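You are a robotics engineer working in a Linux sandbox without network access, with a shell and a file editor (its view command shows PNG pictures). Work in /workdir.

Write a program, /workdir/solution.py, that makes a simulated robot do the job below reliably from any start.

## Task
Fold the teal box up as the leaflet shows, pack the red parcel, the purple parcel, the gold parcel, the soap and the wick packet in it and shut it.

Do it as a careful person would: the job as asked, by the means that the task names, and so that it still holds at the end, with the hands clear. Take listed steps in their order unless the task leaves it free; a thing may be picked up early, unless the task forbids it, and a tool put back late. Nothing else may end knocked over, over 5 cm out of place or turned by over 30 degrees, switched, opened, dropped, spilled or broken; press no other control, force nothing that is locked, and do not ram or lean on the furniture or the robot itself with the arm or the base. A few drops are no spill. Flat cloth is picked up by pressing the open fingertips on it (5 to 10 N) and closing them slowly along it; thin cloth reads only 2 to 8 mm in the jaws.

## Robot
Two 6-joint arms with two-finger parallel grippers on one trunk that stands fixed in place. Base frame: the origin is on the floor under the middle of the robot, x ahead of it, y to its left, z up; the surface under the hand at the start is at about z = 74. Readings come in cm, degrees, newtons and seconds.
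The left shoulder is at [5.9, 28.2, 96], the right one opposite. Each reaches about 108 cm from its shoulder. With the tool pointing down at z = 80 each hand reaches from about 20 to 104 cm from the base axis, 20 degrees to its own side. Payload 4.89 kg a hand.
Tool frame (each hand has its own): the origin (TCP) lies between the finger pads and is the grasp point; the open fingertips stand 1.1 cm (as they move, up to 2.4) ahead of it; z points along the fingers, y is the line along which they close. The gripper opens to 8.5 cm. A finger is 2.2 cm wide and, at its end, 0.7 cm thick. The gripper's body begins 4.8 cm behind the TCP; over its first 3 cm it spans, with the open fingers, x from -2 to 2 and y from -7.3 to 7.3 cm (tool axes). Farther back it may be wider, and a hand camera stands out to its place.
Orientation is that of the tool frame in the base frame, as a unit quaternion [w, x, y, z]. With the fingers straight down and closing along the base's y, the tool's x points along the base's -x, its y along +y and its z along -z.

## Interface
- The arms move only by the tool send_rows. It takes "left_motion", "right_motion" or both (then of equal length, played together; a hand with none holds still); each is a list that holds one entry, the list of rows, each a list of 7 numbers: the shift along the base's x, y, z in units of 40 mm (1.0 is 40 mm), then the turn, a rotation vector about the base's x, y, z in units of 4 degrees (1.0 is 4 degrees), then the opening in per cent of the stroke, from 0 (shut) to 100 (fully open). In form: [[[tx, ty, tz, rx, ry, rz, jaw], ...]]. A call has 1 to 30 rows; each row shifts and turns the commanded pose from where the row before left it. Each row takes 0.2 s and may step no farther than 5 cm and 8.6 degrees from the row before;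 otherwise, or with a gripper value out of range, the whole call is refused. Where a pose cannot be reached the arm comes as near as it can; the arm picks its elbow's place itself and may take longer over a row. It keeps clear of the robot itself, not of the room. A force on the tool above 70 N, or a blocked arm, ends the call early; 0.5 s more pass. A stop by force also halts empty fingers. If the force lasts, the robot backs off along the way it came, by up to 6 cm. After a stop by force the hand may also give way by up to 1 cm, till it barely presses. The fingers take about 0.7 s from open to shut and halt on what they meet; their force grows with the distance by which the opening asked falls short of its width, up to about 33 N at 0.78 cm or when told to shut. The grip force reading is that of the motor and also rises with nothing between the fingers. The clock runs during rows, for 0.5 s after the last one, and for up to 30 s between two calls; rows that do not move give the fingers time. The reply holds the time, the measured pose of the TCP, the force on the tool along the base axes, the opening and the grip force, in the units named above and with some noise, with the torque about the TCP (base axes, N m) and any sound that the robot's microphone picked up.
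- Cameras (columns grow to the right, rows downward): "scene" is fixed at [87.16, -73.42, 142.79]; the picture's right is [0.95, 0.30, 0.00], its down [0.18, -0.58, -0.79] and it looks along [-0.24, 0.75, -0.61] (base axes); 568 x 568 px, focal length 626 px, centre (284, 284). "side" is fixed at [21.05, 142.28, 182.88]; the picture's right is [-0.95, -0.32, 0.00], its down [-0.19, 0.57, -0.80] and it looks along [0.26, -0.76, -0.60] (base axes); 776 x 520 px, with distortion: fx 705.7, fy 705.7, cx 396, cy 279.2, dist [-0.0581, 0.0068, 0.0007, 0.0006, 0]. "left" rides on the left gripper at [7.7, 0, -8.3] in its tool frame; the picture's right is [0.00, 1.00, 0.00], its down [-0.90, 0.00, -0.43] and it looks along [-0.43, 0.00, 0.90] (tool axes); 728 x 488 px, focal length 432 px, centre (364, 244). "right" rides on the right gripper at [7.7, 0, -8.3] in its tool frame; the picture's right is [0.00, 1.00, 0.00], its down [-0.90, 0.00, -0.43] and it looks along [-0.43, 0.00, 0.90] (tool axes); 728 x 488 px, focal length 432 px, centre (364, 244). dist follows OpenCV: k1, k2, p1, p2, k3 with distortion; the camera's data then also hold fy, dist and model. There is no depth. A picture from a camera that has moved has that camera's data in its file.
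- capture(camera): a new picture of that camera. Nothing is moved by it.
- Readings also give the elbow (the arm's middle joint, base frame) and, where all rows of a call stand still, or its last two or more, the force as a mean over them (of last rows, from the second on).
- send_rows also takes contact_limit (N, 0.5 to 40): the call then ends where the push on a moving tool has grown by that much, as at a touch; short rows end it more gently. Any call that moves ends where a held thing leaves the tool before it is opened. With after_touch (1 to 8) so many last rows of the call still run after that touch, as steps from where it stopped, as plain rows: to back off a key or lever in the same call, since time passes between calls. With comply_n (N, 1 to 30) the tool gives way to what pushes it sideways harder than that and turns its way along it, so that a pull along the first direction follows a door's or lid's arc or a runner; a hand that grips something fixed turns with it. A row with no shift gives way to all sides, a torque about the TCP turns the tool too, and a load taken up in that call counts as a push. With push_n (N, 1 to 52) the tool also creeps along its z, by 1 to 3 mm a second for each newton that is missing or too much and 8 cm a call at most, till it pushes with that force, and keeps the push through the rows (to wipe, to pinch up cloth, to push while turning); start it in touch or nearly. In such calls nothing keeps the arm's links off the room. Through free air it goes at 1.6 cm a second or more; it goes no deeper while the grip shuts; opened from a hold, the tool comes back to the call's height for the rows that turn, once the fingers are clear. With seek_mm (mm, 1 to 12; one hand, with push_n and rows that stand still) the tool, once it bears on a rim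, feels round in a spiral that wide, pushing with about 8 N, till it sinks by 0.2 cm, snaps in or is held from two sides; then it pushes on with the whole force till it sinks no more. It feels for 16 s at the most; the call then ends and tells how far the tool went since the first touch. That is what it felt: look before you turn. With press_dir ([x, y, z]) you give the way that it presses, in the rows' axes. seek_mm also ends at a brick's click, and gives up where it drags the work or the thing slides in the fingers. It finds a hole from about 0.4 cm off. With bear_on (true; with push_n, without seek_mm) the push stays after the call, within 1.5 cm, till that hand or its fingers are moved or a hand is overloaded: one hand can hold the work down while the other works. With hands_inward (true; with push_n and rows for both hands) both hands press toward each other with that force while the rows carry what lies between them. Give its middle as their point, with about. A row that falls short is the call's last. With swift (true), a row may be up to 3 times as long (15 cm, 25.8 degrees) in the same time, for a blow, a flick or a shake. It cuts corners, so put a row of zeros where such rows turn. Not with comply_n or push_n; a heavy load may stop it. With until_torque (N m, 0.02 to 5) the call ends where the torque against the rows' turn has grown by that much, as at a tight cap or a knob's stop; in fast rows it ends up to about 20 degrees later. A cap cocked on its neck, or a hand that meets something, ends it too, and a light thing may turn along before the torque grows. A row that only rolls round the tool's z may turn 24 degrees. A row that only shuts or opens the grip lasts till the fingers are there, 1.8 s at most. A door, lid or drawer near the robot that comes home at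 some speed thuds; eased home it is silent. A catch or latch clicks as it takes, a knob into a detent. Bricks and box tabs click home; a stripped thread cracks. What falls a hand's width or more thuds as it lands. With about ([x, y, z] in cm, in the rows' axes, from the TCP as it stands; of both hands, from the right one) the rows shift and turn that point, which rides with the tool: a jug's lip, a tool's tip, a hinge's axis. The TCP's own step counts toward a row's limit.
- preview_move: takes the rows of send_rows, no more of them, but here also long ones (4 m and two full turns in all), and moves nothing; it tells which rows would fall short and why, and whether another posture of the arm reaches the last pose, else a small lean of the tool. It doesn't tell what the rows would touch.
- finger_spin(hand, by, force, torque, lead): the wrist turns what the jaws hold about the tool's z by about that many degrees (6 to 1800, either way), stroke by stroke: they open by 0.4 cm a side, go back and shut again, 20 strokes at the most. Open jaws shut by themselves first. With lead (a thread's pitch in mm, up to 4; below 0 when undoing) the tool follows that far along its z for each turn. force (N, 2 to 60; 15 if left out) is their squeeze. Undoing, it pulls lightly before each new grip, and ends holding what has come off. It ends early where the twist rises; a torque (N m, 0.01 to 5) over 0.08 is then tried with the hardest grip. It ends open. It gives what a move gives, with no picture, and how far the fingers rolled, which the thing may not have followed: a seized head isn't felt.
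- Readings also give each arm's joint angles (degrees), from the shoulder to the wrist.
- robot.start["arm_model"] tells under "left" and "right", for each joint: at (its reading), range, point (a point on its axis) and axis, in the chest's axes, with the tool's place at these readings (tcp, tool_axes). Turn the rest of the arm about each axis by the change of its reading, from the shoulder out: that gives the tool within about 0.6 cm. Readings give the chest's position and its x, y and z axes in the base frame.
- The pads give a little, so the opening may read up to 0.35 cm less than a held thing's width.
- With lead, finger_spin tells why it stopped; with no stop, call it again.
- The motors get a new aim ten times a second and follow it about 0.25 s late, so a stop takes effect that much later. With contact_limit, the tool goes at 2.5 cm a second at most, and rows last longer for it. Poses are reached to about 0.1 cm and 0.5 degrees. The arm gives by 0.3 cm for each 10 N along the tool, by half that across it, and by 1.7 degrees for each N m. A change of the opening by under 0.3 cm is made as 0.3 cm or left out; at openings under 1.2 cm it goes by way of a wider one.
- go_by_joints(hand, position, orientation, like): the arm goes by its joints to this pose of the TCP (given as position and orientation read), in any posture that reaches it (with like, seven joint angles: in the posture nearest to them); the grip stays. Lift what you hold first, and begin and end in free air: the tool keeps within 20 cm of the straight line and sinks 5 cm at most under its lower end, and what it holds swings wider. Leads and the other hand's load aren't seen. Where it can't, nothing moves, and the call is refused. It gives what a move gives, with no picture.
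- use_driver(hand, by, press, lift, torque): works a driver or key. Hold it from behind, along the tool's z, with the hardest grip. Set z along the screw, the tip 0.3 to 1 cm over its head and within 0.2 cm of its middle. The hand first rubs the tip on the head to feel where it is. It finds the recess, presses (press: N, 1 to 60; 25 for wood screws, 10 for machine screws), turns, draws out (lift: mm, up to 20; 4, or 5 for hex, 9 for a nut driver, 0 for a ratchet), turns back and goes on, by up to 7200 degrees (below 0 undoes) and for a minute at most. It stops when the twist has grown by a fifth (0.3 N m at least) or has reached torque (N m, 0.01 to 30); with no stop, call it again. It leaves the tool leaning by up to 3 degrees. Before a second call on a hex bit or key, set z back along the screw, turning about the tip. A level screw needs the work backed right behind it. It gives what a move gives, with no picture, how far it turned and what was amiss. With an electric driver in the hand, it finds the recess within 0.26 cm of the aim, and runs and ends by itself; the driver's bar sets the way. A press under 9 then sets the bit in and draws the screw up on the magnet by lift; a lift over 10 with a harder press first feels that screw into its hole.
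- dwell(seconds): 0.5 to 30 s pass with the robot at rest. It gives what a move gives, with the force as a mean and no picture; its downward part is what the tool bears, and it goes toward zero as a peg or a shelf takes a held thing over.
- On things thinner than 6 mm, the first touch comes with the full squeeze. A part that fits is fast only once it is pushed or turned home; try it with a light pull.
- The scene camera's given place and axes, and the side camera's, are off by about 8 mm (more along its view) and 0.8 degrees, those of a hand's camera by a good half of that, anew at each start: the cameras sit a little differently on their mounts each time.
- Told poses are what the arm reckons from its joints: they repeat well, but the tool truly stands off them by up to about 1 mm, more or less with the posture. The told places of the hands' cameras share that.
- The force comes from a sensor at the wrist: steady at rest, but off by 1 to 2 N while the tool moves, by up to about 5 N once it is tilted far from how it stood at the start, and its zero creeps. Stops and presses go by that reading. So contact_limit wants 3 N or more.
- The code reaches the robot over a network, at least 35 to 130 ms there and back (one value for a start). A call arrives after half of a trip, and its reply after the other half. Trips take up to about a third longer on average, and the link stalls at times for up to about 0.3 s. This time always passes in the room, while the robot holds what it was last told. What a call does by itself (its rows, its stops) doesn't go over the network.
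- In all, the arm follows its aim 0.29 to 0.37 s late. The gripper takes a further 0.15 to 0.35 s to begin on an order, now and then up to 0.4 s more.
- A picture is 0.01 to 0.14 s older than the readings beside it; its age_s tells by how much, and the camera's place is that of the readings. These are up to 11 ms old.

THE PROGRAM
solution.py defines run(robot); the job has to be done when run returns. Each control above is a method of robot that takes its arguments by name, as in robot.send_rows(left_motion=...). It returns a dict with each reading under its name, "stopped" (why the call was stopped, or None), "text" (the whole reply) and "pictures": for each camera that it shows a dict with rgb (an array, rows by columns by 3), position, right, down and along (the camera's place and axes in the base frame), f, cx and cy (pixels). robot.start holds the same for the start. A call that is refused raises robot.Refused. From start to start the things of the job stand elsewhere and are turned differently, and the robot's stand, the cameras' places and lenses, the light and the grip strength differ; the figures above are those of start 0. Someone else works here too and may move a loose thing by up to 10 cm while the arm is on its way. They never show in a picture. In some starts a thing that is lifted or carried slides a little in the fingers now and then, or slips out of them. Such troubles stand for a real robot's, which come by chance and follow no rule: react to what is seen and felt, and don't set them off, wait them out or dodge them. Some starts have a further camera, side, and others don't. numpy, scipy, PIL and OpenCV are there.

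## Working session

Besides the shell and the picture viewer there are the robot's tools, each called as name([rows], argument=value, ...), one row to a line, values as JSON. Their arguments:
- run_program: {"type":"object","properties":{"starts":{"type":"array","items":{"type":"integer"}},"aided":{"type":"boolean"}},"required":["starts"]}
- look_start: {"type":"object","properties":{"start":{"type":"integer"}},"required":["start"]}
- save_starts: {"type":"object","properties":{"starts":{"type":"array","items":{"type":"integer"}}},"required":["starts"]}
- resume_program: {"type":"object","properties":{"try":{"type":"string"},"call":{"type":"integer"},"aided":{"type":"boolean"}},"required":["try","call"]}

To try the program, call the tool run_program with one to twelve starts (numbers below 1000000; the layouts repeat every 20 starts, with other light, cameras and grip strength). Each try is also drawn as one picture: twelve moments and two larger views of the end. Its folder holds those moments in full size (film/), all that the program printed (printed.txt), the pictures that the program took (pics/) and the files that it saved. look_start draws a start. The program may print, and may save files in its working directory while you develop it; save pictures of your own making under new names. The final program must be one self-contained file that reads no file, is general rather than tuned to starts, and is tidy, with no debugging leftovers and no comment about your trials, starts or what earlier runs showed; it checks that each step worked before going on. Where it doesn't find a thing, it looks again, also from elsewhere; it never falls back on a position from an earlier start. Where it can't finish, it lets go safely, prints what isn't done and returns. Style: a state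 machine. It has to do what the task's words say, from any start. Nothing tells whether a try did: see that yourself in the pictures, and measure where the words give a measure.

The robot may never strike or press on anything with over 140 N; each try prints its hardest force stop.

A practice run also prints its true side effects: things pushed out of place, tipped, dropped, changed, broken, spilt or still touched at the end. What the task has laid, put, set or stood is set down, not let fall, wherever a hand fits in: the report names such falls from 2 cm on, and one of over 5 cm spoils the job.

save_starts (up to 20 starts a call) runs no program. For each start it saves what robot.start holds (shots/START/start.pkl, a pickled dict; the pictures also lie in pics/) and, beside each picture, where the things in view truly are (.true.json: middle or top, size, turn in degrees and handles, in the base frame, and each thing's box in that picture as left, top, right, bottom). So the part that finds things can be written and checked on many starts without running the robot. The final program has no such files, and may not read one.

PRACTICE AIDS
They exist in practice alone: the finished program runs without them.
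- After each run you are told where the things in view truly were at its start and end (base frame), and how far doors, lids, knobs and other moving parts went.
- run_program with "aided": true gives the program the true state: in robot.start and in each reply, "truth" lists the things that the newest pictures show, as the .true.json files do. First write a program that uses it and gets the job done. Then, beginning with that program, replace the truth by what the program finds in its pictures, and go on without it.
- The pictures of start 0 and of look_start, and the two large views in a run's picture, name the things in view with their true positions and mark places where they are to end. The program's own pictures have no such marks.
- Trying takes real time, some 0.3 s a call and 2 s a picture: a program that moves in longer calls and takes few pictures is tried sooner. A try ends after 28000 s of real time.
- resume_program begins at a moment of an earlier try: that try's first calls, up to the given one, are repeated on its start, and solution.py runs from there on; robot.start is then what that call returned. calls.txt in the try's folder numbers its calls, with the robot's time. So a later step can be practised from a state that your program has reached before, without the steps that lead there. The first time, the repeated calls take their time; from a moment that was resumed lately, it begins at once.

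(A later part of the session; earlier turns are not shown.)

```bash
cd /workdir; ls; cat lib0.py lib1.py; echo ------; tail -n 60 solution.py
```

```text
kin.py
lib0.py
lib1.py
mk.sh
pics
runs
shots
solution.py
start0
tmp
tools.py
import numpy as np, cv2, math, pickle
from scipy.spatial.transform import Rotation as Rot, Slerp
np.set_printoptions(precision=2, suppress=True, linewidth=200)

def q2R(q):
    return Rot.from_quat([q[1], q[2], q[3], q[0]]).as_matrix()
def R2q(R):
    q = Rot.from_matrix(R).as_quat()
    return [q[3], q[0], q[1], q[2]]
def rot(axis, deg):
    a = np.asarray(axis, float)
    return Rot.from_rotvec(a/np.linalg.norm(a)*np.radians(deg)).as_matrix()
DOWN = np.diag([-1., 1., -1.])
X, Y, Z = np.eye(3)
HANDS = ('left', 'right')

class Arms:
    """all poses in the box frame"""
    def __init__(s, robot, o, yaw):
        s.r = robot
        s.last = robot.start
        s.o = np.array(o, float); s.B = rot(Z, yaw)
        s.p = {h: np.array(robot.start[h+'_position'], float) for h in HANDS}
        s.R = {h: q2R(robot.start[h+'_orientation']) for h in HANDS}
        s.jaw = {h: min(100., robot.start[h+'_grip_width']/8.5*100) for h in HANDS}
        for h in HANDS:
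            if s.jaw[h] < 3: s.jaw[h] = 0.
    def pos(s, h): return s.B.T @ (np.array(s.last[h+'_position']) - s.o)
    def cmd(s, h): return s.B.T @ (s.p[h] - s.o)
    def ori(s, h): return s.B.T @ s.R[h]
    def force(s, h): return s.B.T @ np.array(s.last[h+'_force'])
    def rows(s, h, pts, step, turn):
        out = []
        p0, R0, j0 = s.p[h], s.R[h], s.jaw[h]
        for w in pts:
            p, R, j = (list(w) + [None, None])[:3]
            p = p0 if p is None else s.o + s.B @ np.asarray(p, float)
            R = R0 if R is None else s.B @ R
            j = j0 if j is None else j
            d = p - p0; w = Rot.from_matrix(R @ R0.T).as_rotvec()
            n = max(1, math.ceil(np.linalg.norm(d)/step), math.ceil(np.degrees(np.linalg.norm(w))/turn))
            out += [(p0+d*k/n, Rot.from_rotvec(w*k/n).as_matrix()@R0, j) for k in range(1,n+1)]
            p0, R0, j0 = p, R, j
        return out
    def sync(s,h):
        s.p[h] = np.array(s.last[h+'_position'], float); s.R[h] = q2R(s.last[h+'_orientation'])
    def path(s, left=None, right=None, step=4.0, turn=8.0, hold=0, **kw):
        import re
        rows = {h: s.rows(h, w, step, turn) for h, w in (('left', left), ('right', right)) if w}
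        n = max(map(len, rows.values())) + hold
        for h in rows: rows[h] += [rows[h][-1]] * (n - len(rows[h]))
        i = 0
        while i < n:
            out = {}
            for h in rows:
                out[h+'_motion'] = [[]]
                for p,R,j in rows[h][i:i+30]:
                    w = np.degrees(Rot.from_matrix(R @ s.R[h].T).as_rotvec())
                    out[h+'_motion'][0].append([*map(float,(p-s.p[h])/4), *map(float,w/4), float(j)])
                    s.p[h], s.R[h], s.jaw[h] = p, R, j
            s.last = s.r.send_rows(**out, **kw)
            st = s.last['stopped']
            extra = [l for l in s.last['text'].split('\n') if not l.startswith(('left_', 'right_', 'chest', 'time_s', 'stops so far', 'left joints', 'right joints'))]
            if extra and not st: print('   >>', extra)
            if st:
                print("STOP", st[:250], s.last['left_force'], s.last['right_force'])
                for h in HANDS: s.sync(h)
                if 'held thing left' not in st: break
                i += int(re.search(r'row (\d+)', st).group(1)) - 1
            else: i += 30
        if 'push_n' in kw:
            for h in rows: s.sync(h)
        return s.last
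    def move(s, h, p=None, R=None, jaw=None, **kw):
        return s.path(**{h: [(p, R, jaw)]}, **kw)
    def say(s, tag, *hs):
        print(tag, *[f"{h[0]} p{s.pos(h)} c{s.cmd(h)} F{s.force(h)} w{s.last[h+'_grip_width']}" for h in (hs or HANDS)])
    def truth(s, cams=('scene',), show=True):
        T = {}
        for c in cams:
            r = s.r.capture(camera=c)
            for t in r.get('truth', []): T[t['name']] = t
        if show: s.show(T)
        return T
    def show(s, T=None):
        if T is None: T = {t['name']: t for t in s.last.get('truth', [])}
        b = T.get('teal box')
        print('   T', (s.B.T @ (np.array(b['centre']) - s.o), b['yaw'], b['tilt']) if b else '', {n[9:]: t['now'] for n, t in T.items() if 'now' in t and abs(t['now']) > 0.5})
def T(yaw=0, tilt=0, toward=0):
    """tool down, rolled by yaw about z, then tip swung by tilt toward the compass direction `toward`"""
    d = np.array([math.cos(math.radians(toward)), math.sin(math.radians(toward)), 0])
    return rot(np.cross(d, Z), tilt) @ rot(Z, yaw) @ DOWN
def tip_len(w):
    return float(np.interp(w,[0,2,4,6,8.5],[2.36,2.33,2.15,1.85,1.15]))
def at(point, R, off, jaw=None):
    return (np.asarray(point,float) - R@np.asarray(off,float), R, jaw)
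def V(*a): return np.array(a,float)
def hold(A,h,u,v,R,f=30):
    off=[0,0,2.36]
    A.path(**{h:[at([u,v,9],R,off,0),at([u,v,1.3],R,off,0)]})
    A.path(**{h:[(None,)]}, hold=7, push_n=f, bear_on=True, press_dir=[0,0,-1])
def angles(A,cam='scene'):
    t=A.truth((cam,),False)
    b=t.get('teal box')
    s=''
    if b: s+=f"box{(A.B.T@(np.array(b['centre'])-A.o)).round(1)} y{b['yaw']} t{b['tilt']} "
    sh=lambda n:''.join(w[0] for w in n[9:].split()[:-1])+'_'+n.split()[-1]
    return s+' '.join(f"{sh(n)}={x['now']:.0f}" for n,x in sorted(t.items()) if 'now' in x and abs(x['now'])>0.5 and not any(k in n for k in SKIP))
def lift(A,h,hinge,n,L,R0,e,w=2.5,rise=0.9,bias=4,push=0.4,log=None,high=8):
    """friction lift of a flat panel's edge; e = direction from finger B to finger A. returns (R, offB, Lmeasured)"""
    hinge=V(*hinge,0); n=V(*n,0); e=V(*e,0)
    sx=-np.sign(R0[:,0]@n); sA=np.sign(R0[:,1]@e); half=w/2+0.7; tl=tip_len(w)
    oA=V(sx*1.1,sA*half,tl); oB=V(sx*1.1,-sA*half,tl)
    Rb=rot(np.cross(e,-n),bias)@R0
    P=lambda r,z: hinge+n*r+e*half+Z*z
    jaw=w/8.5*100
    A.path(**{h:[at(P(L+0.7,high),Rb,oA,jaw),at(P(L+0.7,0.8),Rb,oA,jaw)]})
    A.path(**{h:[at(P(L+0.7,-0.12),Rb,oA),at(P(L-push,-0.12),Rb,oA)]},step=0.3,hold=2)
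    m=A.pos(h)+Rb@oA-hinge
    if log: log(f'edge at {m@n:.2f} z {m[2]:.2f}')
    Lm=m@n
    roll=np.degrees(np.arcsin(rise/(2*half)))
    pts=[]
    for k in (0.25,0.5,0.75,1):
        z=rise*k; R=rot(np.cross(e,Z),roll*k)@Rb
        pts.append(at(P(np.sqrt(Lm**2-z*z)-push,z),R,oA))
    A.path(**{h:pts},step=0.3,hold=2)
    if log: log('risen')
    R=rot(np.cross(e,Z),roll)@rot(np.cross(e,-n),-bias/2)@R0
    A.path(**{h:[at(hinge+n*(np.sqrt(Lm**2-rise**2)-push)-e*half+Z*0.05,R,oB)]},step=0.3,turn=3,hold=2)
    if log: log('swapped')
    return R,oB,Lm,hinge-e*half
def arc(hinge,n,L,R,off,ths,d=0.9,push=0.4):
    n=V(*n,0); pts=[]
    for th in ths:
        c,s=np.cos(np.radians(th)),np.sin(np.radians(th))
        k=push*np.clip((60-th)/30,0,1)
        if th<=90: r,z=L*c+0.14*s-k, 0.14+L*s-0.14*c-d
        else: r,z=(L-d)*c+0.14*s, 0.14+(L-d)*s-0.14*c
        pts.append(at(hinge+n*r+Z*z,R,off))
    return pts
def ear_path(s,end,phi,psis,R,r=4.2):
    """s: side sign (u), end: -1 front, +1 back"""
    c,sn=np.cos(np.radians(phi)),np.sin(np.radians(phi))
    a=V(s*c,0,sn); b=V(-s*sn,0,c); y=V(0,end,0); pts=[]
    for psi in psis:
        cp,sp=np.cos(np.radians(psi)),np.sin(np.radians(psi))
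        d=y*cp+b*sp; m=y*sp-b*cp; z=np.interp(psi,[15,100],[0.9,2.4])
        p=V(s*12.2,end*9.75,0.14)+d*r; p=p+a*(z-p[2])/a[2]
        mh=m.copy(); mh[2]=0; mh/=np.linalg.norm(mh)
        reach=1.1*abs(mh@R[:,0])+1.4*abs(mh@R[:,1])+0.14
        pts.append(at(p+mh*reach,R,[0,0,2.36],0))
    return pts
def arc2(hinge,n,L,R,off,ths,d=1.0,push=0.3,ramp=25):
    n=V(*n,0); pts=[]
    for th in ths:
        c,s=np.cos(np.radians(th)),np.sin(np.radians(th))
        k=push*np.clip((30-th)/15,0,1)
        Rr=rot(np.cross(-n,Z),min(ramp,max(0,th-5)*2)+1e-9)@R
        pts.append(at(hinge+n*(L*c+0.14*s-k)+Z*(0.14+L*s-0.14*c),Rr,np.array(off)-[0,0,d]))
    return pts
FING=np.array([[x,y,2.36] for x in (-1.1,1.1) for y in (-.7,.7)]+[[x,y,1.46] for x in (-1.1,1.1) for y in (-1.5,1.5)])
def touch(P,m,R,gap=0):
    """closed fingertip centre over P, resting on the plane through P with outward normal m"""
    m=np.asarray(m,float); d=np.max(-((FING-[0,0,2.36])@R.T)@m)
    return at(np.asarray(P,float)+m*(d+gap),R,[0,0,2.36],0)
def cs(a): return np.cos(np.radians(a)),np.sin(np.radians(a))
def panel(hinge,n,th,r,R,gap=0):
    c,s=cs(th); n=V(*n,0)
    return touch(V(*hinge[:2],0.14)+(n*c+Z*s)*r,n*s-Z*c,R,0.14+gap)
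def fold_flat(A,h,hinge,n,L,R0,e,top,r=None,log=None,wait=3,**kw):
    R,o,Lm,H=lift(A,h,hinge,n,L,R0,e,**kw)
    pts=arc(H,n,Lm,R,o,(15,20,25,30,35,40,50))
    for th in (60,70,80,90):
        c,s=cs(th); pts.append(at(V(*hinge,0.14)+V(*n,0)*(L*c+0.14*s+1.1)+Z*(L*s-1.3),R0,[0,0,2.36],0))
    r=r or L-1.9
    pts+=[panel(hinge,n,t,np.interp(t,[90,130],[L-1.2,r]),R0) for t in list(range(100,int(top),10))+[top]]
    A.path(**{h:pts},step=0.7,hold=int(wait*5))
    if log: log('over')
    A.path(**{h:[panel(hinge,n,t,r+0.5,R0) for t in (140,120,100)]+[panel(hinge,n,80,r+1,R0),panel(hinge,n,80,9,R0)]},step=1.2)
    if log: log('free')
TIP=[0,0,2.36]
def P3(u,x,z): return V(u,x-10.15,z)
def wall(u,a,r,R,gap=0):
    c,s=cs(a); return touch(P3(u,-r*c,0.14+r*s),V(0,-s,-c),R,0.14+gap)
def inner(u,e,r,R,gap=0):
    c,s=cs(e); x0=np.interp(e,[-90,0,90],[0.7,0.5,0]); z0=np.interp(e,[-90,0,90],[5.04,5.2,5.5])
    return touch(P3(u,x0+r*c,z0+r*s),V(0,-s,c),R,0.14+gap)
def press(A,h,u,v,R,f=30,high=12):
    A.path(**{h:[at([u,v,high],R,TIP,0),at([u,v,1.0],R,TIP,0)]})
    A.path(**{h:[(None,)]}, hold=7, push_n=f, bear_on=True, press_dir=[0,0,-1])
    F=A.force(h); F[2]=0
    A.path(**{h:[(A.cmd(h)+0.034*F,)]}, hold=3, push_n=f, bear_on=True, press_dir=[0,0,-1])
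    print('press',F,A.force(h))

def fold_ear(A,h,s,end,R,top=150,wait=6):
    p0=ear_path(s,end,88,[-60],R)[0]
    A.path(**{h:[(V(*p0[0][:2],11),R,0),p0]})
    A.path(**{h:ear_path(s,end,88,list(range(-40,top,15))+[top],R)},step=1,hold=wait*5); A.say('ear',h)
    A.path(**{h:ear_path(s,end,88,(130,110,90,70,50),R)},step=1.5)
    A.path(**{h:[(A.cmd(h)+[0,0,7],)]})
def unpress(A,h,d=(0,0,4)):
    A.path(**{h:[(A.cmd(h)+V(*d),)]},step=1.5,hold=3); A.sync(h)
def lid(u,b,E,r,R,gap=0):
    """closed finger on the lid's outer face; back wall at angle b (90 upright), lid direction E measured from -v (0 shut, 180 flat open)"""
    cb,sb=cs(b); c,s=cs(E)
    return touch(V(u,10.16+4.88*cb-r*c,0.14+4.88*sb+r*s),V(0,s,c),R,0.14+gap)
SKIP=()
------
        pts.append(at(hinge+n*(L*c+0.14*s-k)+Z*(0.14+L*s-0.14*c),Rr,np.array(off)-[0,0,d]))
    return pts
FING=np.array([[x,y,2.36] for x in (-1.1,1.1) for y in (-.7,.7)]+[[x,y,1.46] for x in (-1.1,1.1) for y in (-1.5,1.5)])
def touch(P,m,R,gap=0):
    """closed fingertip centre over P, resting on the plane through P with outward normal m"""
    m=np.asarray(m,float); d=np.max(-((FING-[0,0,2.36])@R.T)@m)
    return at(np.asarray(P,float)+m*(d+gap),R,[0,0,2.36],0)
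def cs(a): return np.cos(np.radians(a)),np.sin(np.radians(a))
def panel(hinge,n,th,r,R,gap=0):
    c,s=cs(th); n=V(*n,0)
    return touch(V(*hinge[:2],0.14)+(n*c+Z*s)*r,n*s-Z*c,R,0.14+gap)
def fold_flat(A,h,hinge,n,L,R0,e,top,r=None,log=None,wait=3,**kw):
    R,o,Lm,H=lift(A,h,hinge,n,L,R0,e,**kw)
    pts=arc(H,n,Lm,R,o,(15,20,25,30,35,40,50))
    for th in (60,70,80,90):
        c,s=cs(th); pts.append(at(V(*hinge,0.14)+V(*n,0)*(L*c+0.14*s+1.1)+Z*(L*s-1.3),R0,[0,0,2.36],0))
    r=r or L-1.9
    pts+=[panel(hinge,n,t,np.interp(t,[90,130],[L-1.2,r]),R0) for t in list(range(100,int(top),10))+[top]]
    A.path(**{h:pts},step=0.7,hold=int(wait*5))
    if log: log('over')
    A.path(**{h:[panel(hinge,n,t,r+0.5,R0) for t in (140,120,100)]+[panel(hinge,n,80,r+1,R0),panel(hinge,n,80,9,R0)]},step=1.2)
    if log: log('free')
TIP=[0,0,2.36]
def P3(u,x,z): return V(u,x-10.15,z)
def wall(u,a,r,R,gap=0):
    c,s=cs(a); return touch(P3(u,-r*c,0.14+r*s),V(0,-s,-c),R,0.14+gap)
def inner(u,e,r,R,gap=0):
    c,s=cs(e); x0=np.interp(e,[-90,0,90],[0.7,0.5,0]); z0=np.interp(e,[-90,0,90],[5.04,5.2,5.5])
    return touch(P3(u,x0+r*c,z0+r*s),V(0,-s,c),R,0.14+gap)
def press(A,h,u,v,R,f=30,high=12):
    A.path(**{h:[at([u,v,high],R,TIP,0),at([u,v,1.0],R,TIP,0)]})
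    A.path(**{h:[(None,)]}, hold=7, push_n=f, bear_on=True, press_dir=[0,0,-1])
    F=A.force(h); F[2]=0
    A.path(**{h:[(A.cmd(h)+0.034*F,)]}, hold=3, push_n=f, bear_on=True, press_dir=[0,0,-1])
    print('press',F,A.force(h))

def fold_ear(A,h,s,end,R,top=150,wait=6):
    p0=ear_path(s,end,88,[-60],R)[0]
    A.path(**{h:[(V(*p0[0][:2],11),R,0),p0]})
    A.path(**{h:ear_path(s,end,88,list(range(-40,top,15))+[top],R)},step=1,hold=wait*5); A.say('ear',h)
    A.path(**{h:ear_path(s,end,88,(130,110,90,70,50),R)},step=1.5)
    A.path(**{h:[(A.cmd(h)+[0,0,7],)]})
def unpress(A,h,d=(0,0,4)):
    A.path(**{h:[(A.cmd(h)+V(*d),)]},step=1.5,hold=3); A.sync(h)
def lid(u,b,E,r,R,gap=0):
    """closed finger on the lid's outer face; back wall at angle b (90 upright), lid direction E measured from -v (0 shut, 180 flat open)"""
    cb,sb=cs(b); c,s=cs(E)
    return touch(V(u,10.16+4.88*cb-r*c,0.14+4.88*sb+r*s),V(0,s,c),R,0.14+gap)
SKIP=()
SKIP=('front','inner','top','side')
def run(robot):
    A = Arms(robot, [64.7,-4.1,74.], 1.2)
    def log(tag,cam='scene'): print(tag,A.pos('left'),A.force('left'),angles(A,cam))
    log('start'); A.say('r','right')
    unpress(A,'right',(0,0,6)); A.path(right=[(A.cmd('right')+[0,-4,3],),([0,-25,18],)])
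    R=T(-90,10,-90)
    for E in (50,40,30,20,12,6,0,-2):
        A.path(left=[lid(0,90,E,14,R)],step=0.6,hold=2); log(E)
    A.path(left=[lid(0,90,0,14,R,g) for g in (1,)],step=0.4,hold=2); log('up1')
    A.path(left=[lid(0,90,0,14,R,g) for g in (6,)],step=0.8,hold=2); log('up6')
```

View /workdir/start0/pics/000_scene.png

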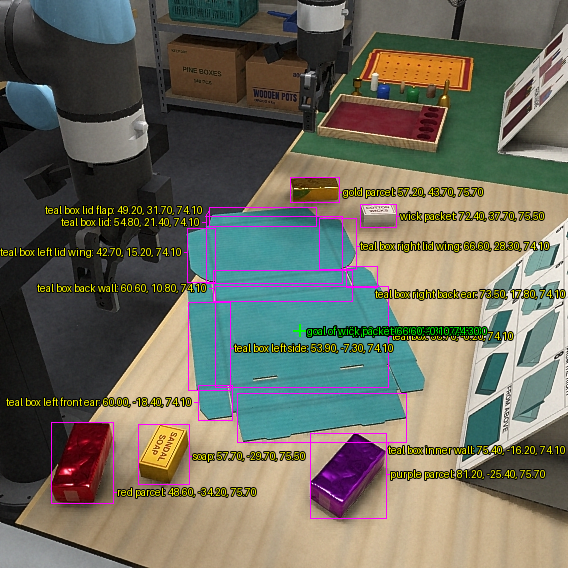

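resume_program(try="023_start1", call=161, aided=true)

```text
start 1: the program ran to its end; ended at 405 s after 23 calls; force stops 2, the hardest at 74 N; side effects: gift pack flap is still touched; gift pack lid is still touched; picture: runs/024_start1/film.png
truly, at the start (base frame, cm): teal box middle [65.1, -3.3, 74.1], turned 1.0 degrees; red parcel middle [58.5, -38.3, 75.7], turned -74.0 degrees; teal box inside top [65.1, -3.1, 74.3], turned 1.0 degrees; purple parcel middle [76.4, -32.8, 75.7], turned -113.0 degrees; gold parcel middle [68.7, 54.3, 75.7], turned -157.0 degrees; soap middle [87.5, -40.4, 75.5], turned 32.0 degrees; wick packet middle [83.3, 38.5, 75.5], turned 47.0 degrees; teal box inner wall middle [65.5, -21.4, 74.1], turned to 0.0 degrees (shut 90.0, open 0.0); teal box left front ear middle [50.8, -16.4, 74.1], turned to 0.0 degrees (shut 90.0, open 0.0); teal box wall top middle [65.5, -18.7, 74.1], turned to -0.0 degrees (shut 90.0, open 0.0); teal box front wall middle [65.4, -15.9, 74.1], turned to -0.0 degrees (shut 90.0, open 0.0); teal box lid middle [64.5, 21.5, 74.1], turned to 0.0 degrees (shut 90.0, open 0.0); teal box left lid wing middle [50.8, 21.5, 74.1], turned to 0.0 degrees (shut 90.0, open 0.0); teal box lid flap middle [64.2, 33.1, 74.1], turned to 0.0 degrees (shut 90.0, open 0.0); teal box back wall middle [64.8, 9.4, 74.1], turned to -0.0 degrees (shut 90.0, open 0.0); teal box left back ear middle [50.2, 9.0, 74.1], turned to 0.0 degrees (shut 90.0, open 0.0)
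truly, at the end (base frame, cm): teal box middle [64.8, -24.7, 76.5], turned 1.0 degrees; teal box inside top [64.8, -24.5, 76.6], turned 1.0 degrees; purple parcel middle [76.8, -40.2, 75.7], turned -108.0 degrees; gold parcel middle [68.7, 54.3, 75.7], turned -157.0 degrees; soap middle [87.5, -40.4, 75.5], turned 32.0 degrees; wick packet middle [83.3, 38.5, 75.5], turned 47.0 degrees; teal box lid middle [64.5, -9.3, 88.2], turned to 45.0 degrees (shut 90.0, open 0.0); teal box lid flap middle [64.5, -9.1, 96.1], turned to 153.1 degrees (shut 90.0, open 0.0); teal box wall top middle [65.0, -34.1, 82.2], turned to 94.2 degrees (shut 90.0, open 0.0); teal box back wall middle [64.6, -12.6, 77.2], turned to 41.7 degrees (shut 90.0, open 0.0); teal box right lid wing middle [75.8, -10.9, 88.8], turned to 101.7 degrees (shut 90.0, open 0.0); teal box left lid wing middle [53.2, -11.4, 88.8], turned to 102.4 degrees (shut 90.0, open 0.0); teal box inner wall middle [65.0, -33.9, 79.7], turned to 84.9 degrees (shut 90.0, open 0.0); teal box front wall middle [65.0, -34.6, 79.8], turned to 89.4 degrees (shut 90.0, open 0.0); teal box right back ear middle [74.0, -14.9, 78.2], turned to 97.5 degrees (shut 90.0, open 0.0); teal box left back ear middle [55.2, -15.2, 78.2], turned to 95.2 degrees (shut 90.0, open 0.0)
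truly, parts that move: teal box inner wall turns from 90 (shut) to 0 (open) degrees: 0 at the start, 0 to 85 on the way, 84.9 at the end; teal box left front ear turns from 90 (shut) to 0 (open) degrees: 0 at the start, 0 to 0 on the way, 0 at the end; teal box wall top turns from 90 (shut) to 0 (open) degrees: -0 at the start, -0 to 94.2 on the way, 94.2 at the end; teal box front wall turns from 90 (shut) to 0 (open) degrees: -0 at the start, -0 to 89.4 on the way, 89.4 at the end; teal box lid turns from 90 (shut) to 0 (open) degrees: 0 at the start, -0.4 to 84.7 on the way, 45 at the end; teal box left lid wing turns from 90 (shut) to 0 (open) degrees: 0 at the start, 0 to 102.6 on the way, 102.4 at the end; teal box lid flap turns from 90 (shut) to 0 (open) degrees: 0 at the start, 0 to 157.1 on the way, 153.1 at the end; teal box back wall turns from 90 (shut) to 0 (open) degrees: -0 at the start, -0.1 to 90.8 on the way, 41.7 at the end
start [ 0.21  4.83 19.93] [-0.07  1.6   0.8 ] box[0.  0.  0.2] y1.0 t0 b_wall=91 lb_ear=97 ll_wing=102 _lid=28 l_flap=103 rb_ear=98 rl_wing=102
r r p[ 0.22 -5.09  4.65] c[ 0.22 -5.09  4.65] F[-1.56 -2.87 19.7 ] w0.0
50 [ 0.08  2.24 18.62] [-0.49  0.51  0.4 ] box[  0.  -12.4   0.1] y1.0 t0 b_wall=70 lb_ear=95 ll_wing=102 _lid=15 l_flap=103 rb_ear=98 rl_wing=102
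40 [ 0.05  0.25 16.88] [-0.29  0.71  0.3 ] box[  0.1 -13.6   0.1] y3.0 t0 b_wall=72 lb_ear=95 ll_wing=102 _lid=15 l_flap=103 rb_ear=98 rl_wing=102
30 [ 0.15 -1.24 15.52] [-0.48  5.51 15.6 ] box[  0.2 -14.4   0.1] y3.0 t0 b_wall=76 lb_ear=95 ll_wing=102 _lid=13 l_flap=107 rb_ear=98 rl_wing=102
20 [ 0.26 -2.31 13.81] [-1.09  9.93 28.8 ] box[ -0.2 -16.1   0.1] y1.0 t0 b_wall=73 lb_ear=95 ll_wing=102 _lid=13 l_flap=157 rb_ear=98 rl_wing=102
12 [ 0.38 -3.03 13.88] [-5.77 10.82 66.2 ] box[ -0.1 -16.2   0.1] y1.0 t0 b_wall=84 lb_ear=95 ll_wing=102 l_flap=157 rb_ear=98 rl_wing=102
STOP stopped in row 2 (left hand): the force on the tool passed its limit at 74 N (the readings are from after the stop); the commanded pose is now the measured one [-1.1, 0.5, 2.4] [-0.3, -1.1, -0.2]
6 [ 0.44 -3.18 13.8 ] [-1.09  0.52  2.4 ] box[ -0.1 -17.1   0.1] y1.0 t0 b_wall=74 lb_ear=95 ll_wing=102 _lid=9 l_flap=156 rb_ear=98 rl_wing=102
0 [ 0.25 -3.33  9.09] [-1.78  5.94 28.4 ] box[ -0.2 -20.    4.1] y1.0 t23 b_wall=23 lb_ear=95 ll_wing=102 _lid=85 l_flap=156 rb_ear=98 rl_wing=102
-2 [ 0.27 -3.32  9.07] [-4.52  8.6  37.7 ] box[ -0.2 -20.    4.1] y1.0 t23 b_wall=23 lb_ear=95 ll_wing=102 _lid=85 l_flap=156 rb_ear=98 rl_wing=102
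up1 [ 0.18 -3.34  9.11] [ 1.23  1.47 10.  ] box[ -0.2 -20.    4.1] y1.0 t23 b_wall=23 lb_ear=95 ll_wing=102 _lid=85 l_flap=156 rb_ear=98 rl_wing=102
up6 [ 0.02 -3.33 13.61] [-0.19  0.6  -0.8 ] box[ -0.3 -20.6   2.5] y1.0 t5 b_wall=42 lb_ear=95 ll_wing=102 _lid=45 l_flap=153 rb_ear=98 rl_wing=102
```

```bash
cd /workdir; cat runs/024_start1/calls.txt | tail -28; ls runs/024_start1 runs/024_start1/pics | head -50
```

```text
157 372.6 s capture
158 376.9 s send_rows
159 378.2 s send_rows
160 378.2 s capture
161 380.1 s send_rows
162 380.1 s capture
163 382.2 s send_rows
164 384.3 s send_rows
165 386.4 s send_rows
166 386.4 s capture
167 388.6 s send_rows
168 388.6 s capture
169 390.7 s send_rows
170 390.8 s capture
171 392.9 s send_rows
172 392.9 s capture
173 394.8 s send_rows
174 394.9 s capture
175 395.8 s send_rows
176 395.9 s capture
177 399.2 s send_rows
178 399.2 s capture
179 400.5 s send_rows
180 400.6 s capture
181 402.5 s send_rows
182 402.5 s capture
183 405.0 s send_rows
184 405.1 s capture
runs/024_start1:
calls.txt
film
film.png
pics
printed.txt
solution.py

runs/024_start1/pics:
208_scene.json
208_scene.png
212_scene.json
212_scene.png
214_scene.json
214_scene.png
216_scene.json
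216_scene.png
218_scene.json
218_scene.png
220_scene.json
220_scene.png
222_scene.json
222_scene.png
224_scene.json
224_scene.png
226_scene.json
226_scene.png
228_scene.json
228_scene.png
230_scene.json
230_scene.png
```

View /workdir/runs/024_start1/film.png

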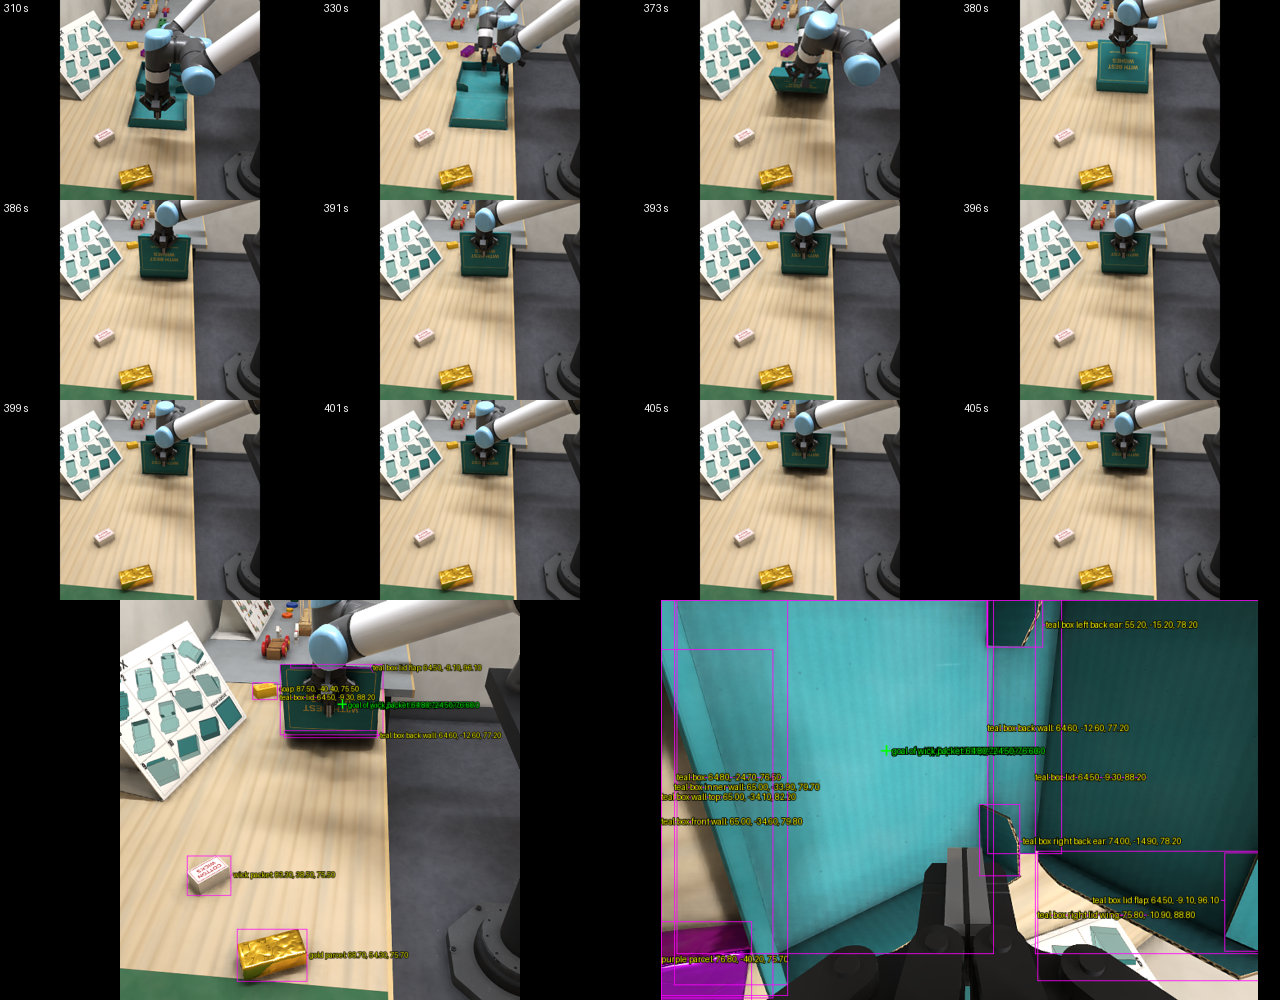

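```bash
cd /workdir; sed -n '/^SKIP=(.front/,$p' runs/023_start1/solution.py; cat runs/023_start1/printed.txt | cut -c1-220; tail -50 runs/023_start1/calls.txt | tr '\n' ';'; echo; sed -n '/^SKIP=()/,$p' runs/021_start1/solution.py
```

```text
STOP stopped in row 4 (right hand): the force on the tool passed its limit at 70 N (the readings are from after the stop); the commanded pose is now the measured one [-0.3, 0.4, 0.4] [-1.4, -0.4, 3.0]
press [-4.37  1.39  0.  ] [ 1.21  0.27 19.6 ]
ear [-9.52  6.06  4.72] [0.3  0.19 0.1 ] box[-0.2 -0.1  0.2] y1.0 t0 lb_ear=161 ll_wing=102 l_flap=103 rb_ear=78 rl_wing=102
ear [9.69 6.06 4.63] [-0.9   0.02 -0.1 ] box[-0.2 -0.1  0.2] y1.0 t0 lb_ear=96 ll_wing=102 l_flap=103 rb_ear=165 rl_wing=102
50 [-0.2  27.33 19.09] [-0.47  1.21 -0.4 ] box[-0.2 -0.4  0.2] y1.0 t0 b_wall=38 lb_ear=96 ll_wing=102 _lid=14 l_flap=103 rb_ear=98 rl_wing=102
STOP stopped in row 19 (left hand): the held thing left the tool; the commanded pose is now the measured one [-0.7, 1.4, 1.1] [-1.3, -3.6, 19.1]
70 [ 0.02  6.86 20.9 ] [-0.37  1.21  1.1 ] box[-0.2 -0.4  0.1] y1.0 t0 b_wall=91 lb_ear=97 ll_wing=102 _lid=18 l_flap=103 rb_ear=98 rl_wing=102
60 [ 0.02  4.42 19.97] [-0.07  1.6   0.8 ] box[-0.2 -0.4  0.2] y1.0 t0 b_wall=91 lb_ear=97 ll_wing=102 _lid=28 l_flap=103 rb_ear=98 rl_wing=102
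50 [-0.    2.23 18.61] [-0.37  1.21  0.6 ] box[-0.2 -0.4  0.1] y1.0 t0 b_wall=91 lb_ear=97 ll_wing=102 _lid=38 l_flap=103 rb_ear=98 rl_wing=102
40 [-0.    0.41 16.98] [-1.38  5.83  5.2 ] box[-0.2 -0.4  0.2] y1.0 t0 b_wall=91 lb_ear=98 ll_wing=102 _lid=48 l_flap=103 rb_ear=98 rl_wing=102
30 [-0.02 -1.33 14.73] [-0.18  0.8   1.  ] box[-0.2 -8.6  0.1] y1.0 t0 b_wall=87 lb_ear=96 ll_wing=102 _lid=36 l_flap=84 rb_ear=98 rl_wing=102
20 [ 0.03 -2.49 12.4 ] [0.22 1.1  2.  ] box[-0.2 -8.6  0.1] y1.0 t0 b_wall=91 lb_ear=96 ll_wing=102 _lid=48 l_flap=84 rb_ear=98 rl_wing=102
12 [ 0.04 -3.09 10.44] [0.3  0.09 3.  ] box[-0.2 -8.6  0.1] y1.0 t0 b_wall=91 lb_ear=96 ll_wing=102 _lid=63 l_flap=84 rb_ear=98 rl_wing=102
6 [ 0.01 -3.38  9.05] [-0.2 -0.2  2.7] box[-0.2 -8.6  0.1] y1.0 t0 b_wall=91 lb_ear=96 ll_wing=102 _lid=75 l_flap=84 rb_ear=98 rl_wing=102
0 [ 0.03 -3.4   8.76] [-6.77  6.14 23.9 ] box[-0.2 -8.6  0.1] y1.0 t0 b_wall=91 lb_ear=98 ll_wing=102 _lid=77 l_flap=84 rb_ear=98 rl_wing=102
-2 [ 0.05 -3.41  8.75] [-7.99  5.17 31.9 ] box[-0.2 -8.6  0.1] y1.0 t0 b_wall=91 lb_ear=98 ll_wing=102 _lid=77 l_flap=84 rb_ear=98 rl_wing=102
up1 [ 0.06 -3.43  8.83] [1.31 0.27 5.3 ] box[-0.2 -8.7  0.1] y1.0 t0 b_wall=91 lb_ear=98 ll_wing=102 _lid=77 l_flap=84 rb_ear=98 rl_wing=102
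up6 [ 0.02 -3.45 13.59] [-0.59  0.41  0.8 ] box[-0.1 -9.6  0.1] y1.0 t0 b_wall=78 lb_ear=95 ll_wing=102 _lid=58 l_flap=84 rb_ear=95 rl_wing=102
135 312.6 s send_rows;136 314.7 s send_rows;137 316.3 s send_rows;138 318.6 s send_rows;139 320.1 s send_rows;140 323.8 s send_rows;141 330.4 s send_rows;142 335.1 s send_rows;143 335.2 s capture;144 337.5 s send_rows;145 338.6 s send_rows;146 341.0 s send_rows;147 347.6 s send_rows;148 352.3 s send_rows;149 352.4 s capture;150 355.5 s send_rows;151 356.6 s send_rows;152 360.3 s send_rows;153 362.9 s send_rows;154 364.8 s send_rows;155 366.5 s send_rows;156 372.6 s send_rows;157 372.6 s capture;158 376.9 s send_rows;159 378.2 s send_rows;160 378.2 s capture;161 380.1 s send_rows;162 380.2 s capture;163 382.1 s send_rows;164 382.1 s capture;165 384.0 s send_rows;166 384.0 s capture;167 385.9 s send_rows;168 388.0 s send_rows;169 390.1 s send_rows;170 390.1 s capture;171 392.2 s send_rows;172 392.3 s capture;173 394.2 s send_rows;174 394.2 s capture;175 395.9 s send_rows;176 396.0 s capture;177 397.7 s send_rows;178 397.8 s capture;179 399.1 s send_rows;180 399.1 s capture;181 401.0 s send_rows;182 401.1 s capture;183 403.6 s send_rows;184 403.6 s capture;
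```

```bash
cd /workdir; sed -n '/^SKIP=()/,$p' runs/023_start1/solution.py; echo ==========; sed -n '/^def run/,$p' runs/021_start1/solution.py;  echo ==========; sed -n '/^def run/,$p' runs/023_start1/solution.py; cat runs/023_start1/calls.txt | head -140 | tail -12
```

```text
==========
def run(robot):
    A = Arms(robot, [65.1,-3.2,74.], 1.8)
    def log(tag,cam='left'): print(tag,A.pos('right'),A.force('right'),A.pos('left'),A.force('left'),angles(A,cam))
    RL=T(0,20,-90)
    A.path(left=[(A.cmd('left')+[0,0,7],),at(P3(-3.5,1.0,7),RL,TIP)],right=[([0,-22,16],)],step=2)
    A.path(left=[at(P3(-3.5,1.0,4.4),RL,TIP)],step=0.3,hold=3); log('seat'); print(A.last['text'], A.last.keys())
    A.path(left=[at(P3(-3.5,1.0,9),RL,TIP),([0,14,16],T(0))],step=2); log('seated')
    press(A,'right',0,-3,T(0,25,90),high=14)
    for s in (-1,1):
        fold_ear(A,'left',s,1,T(0),top=145,wait=3); log('ear')
    unpress(A,'right',(0,0,10))
    A.path(left=[([17,32,14],)])
    A.path(right=[at([0,20,14],T(0,25,90),TIP)])
    press(A,'right',0,20,T(0,25,90))
    for s in (1,-1):
        fold_flat(A,'left',(s*11.84,27),(s,0),4.05,T(0),(0,-1),172,r=2.6,wait=8,log=log,rise=0.8)
    fold_flat(A,'left',(0,34.3),(0,1),4.1,T(-90),(1,0),175,r=2.6,wait=8,log=log,rise=0.8)
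    log('all','scene')
==========
def run(robot):
    A = Arms(robot, [64.9,-3.7,74.], 1.2)
    def log(tag,cam='scene'): print(tag,A.pos('left'),A.force('left'),angles(A,cam))
    unpress(A,'right',(0,0,10))
    A.path(right=[at([0,-4,14],T(0,35,90),TIP)])
    press(A,'right',0,-4,T(0,35,90),f=20)
    R=T(0)
    for s in (-1,1):
        p0=ear_path(s,1,90,[55],R)[0]
        A.path(left=[(V(*p0[0][:2],12),R,0),p0])
        A.path(left=ear_path(s,1,90,list(range(70,165,15))+[165],R),step=1,hold=35); log('ear','left')
        A.path(left=ear_path(s,1,90,(130,110,90,70),R),step=1.5)
        A.path(left=[(A.cmd('left')+[0,0,8],)])
    R,o,Lm,H=lift(A,'left',(0,10.16),(0,1),24.25,T(-90),(1,0),push=0.3,high=9)
    A.path(left=arc2(H,(0,1),Lm-0.1,R,o,(4,6,8,11,14,17,20,25,30,40,50),d=1.5),step=0.9); log('50')
    R=T(-90,10,-90)
    A.path(left=[lid(0,b,E,r,R) for b,E,r in ((50,118,17.5),(70,98,16),(85,82,15),(90,70,14))],step=1.2,hold=2); log('70')
    for E in (60,50,40):
        A.path(left=[lid(0,90,E,14,R)],step=0.8,hold=2); log(E)
    unpress(A,'right',(0,-2,3)); A.path(right=[([0,-14,14],),([0,-25,18],)])
    for E in (30,20,12,6,0,-2):
        A.path(left=[lid(0,90,E,14,R)],step=0.6,hold=2); log(E)
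    A.path(left=[lid(0,90,0,14,R,g) for g in (1,)],step=0.4,hold=2); log('up1')
    A.path(left=[lid(0,90,0,14,R,g) for g in (6,)],step=0.8,hold=2); log('up6')
129 304.3 s send_rows
130 305.8 s send_rows
131 305.9 s capture
132 307.1 s send_rows
133 309.8 s send_rows
134 309.8 s capture
135 312.6 s send_rows
136 314.7 s send_rows
137 316.3 s send_rows
138 318.6 s send_rows
139 320.1 s send_rows
140 323.8 s send_rows
```

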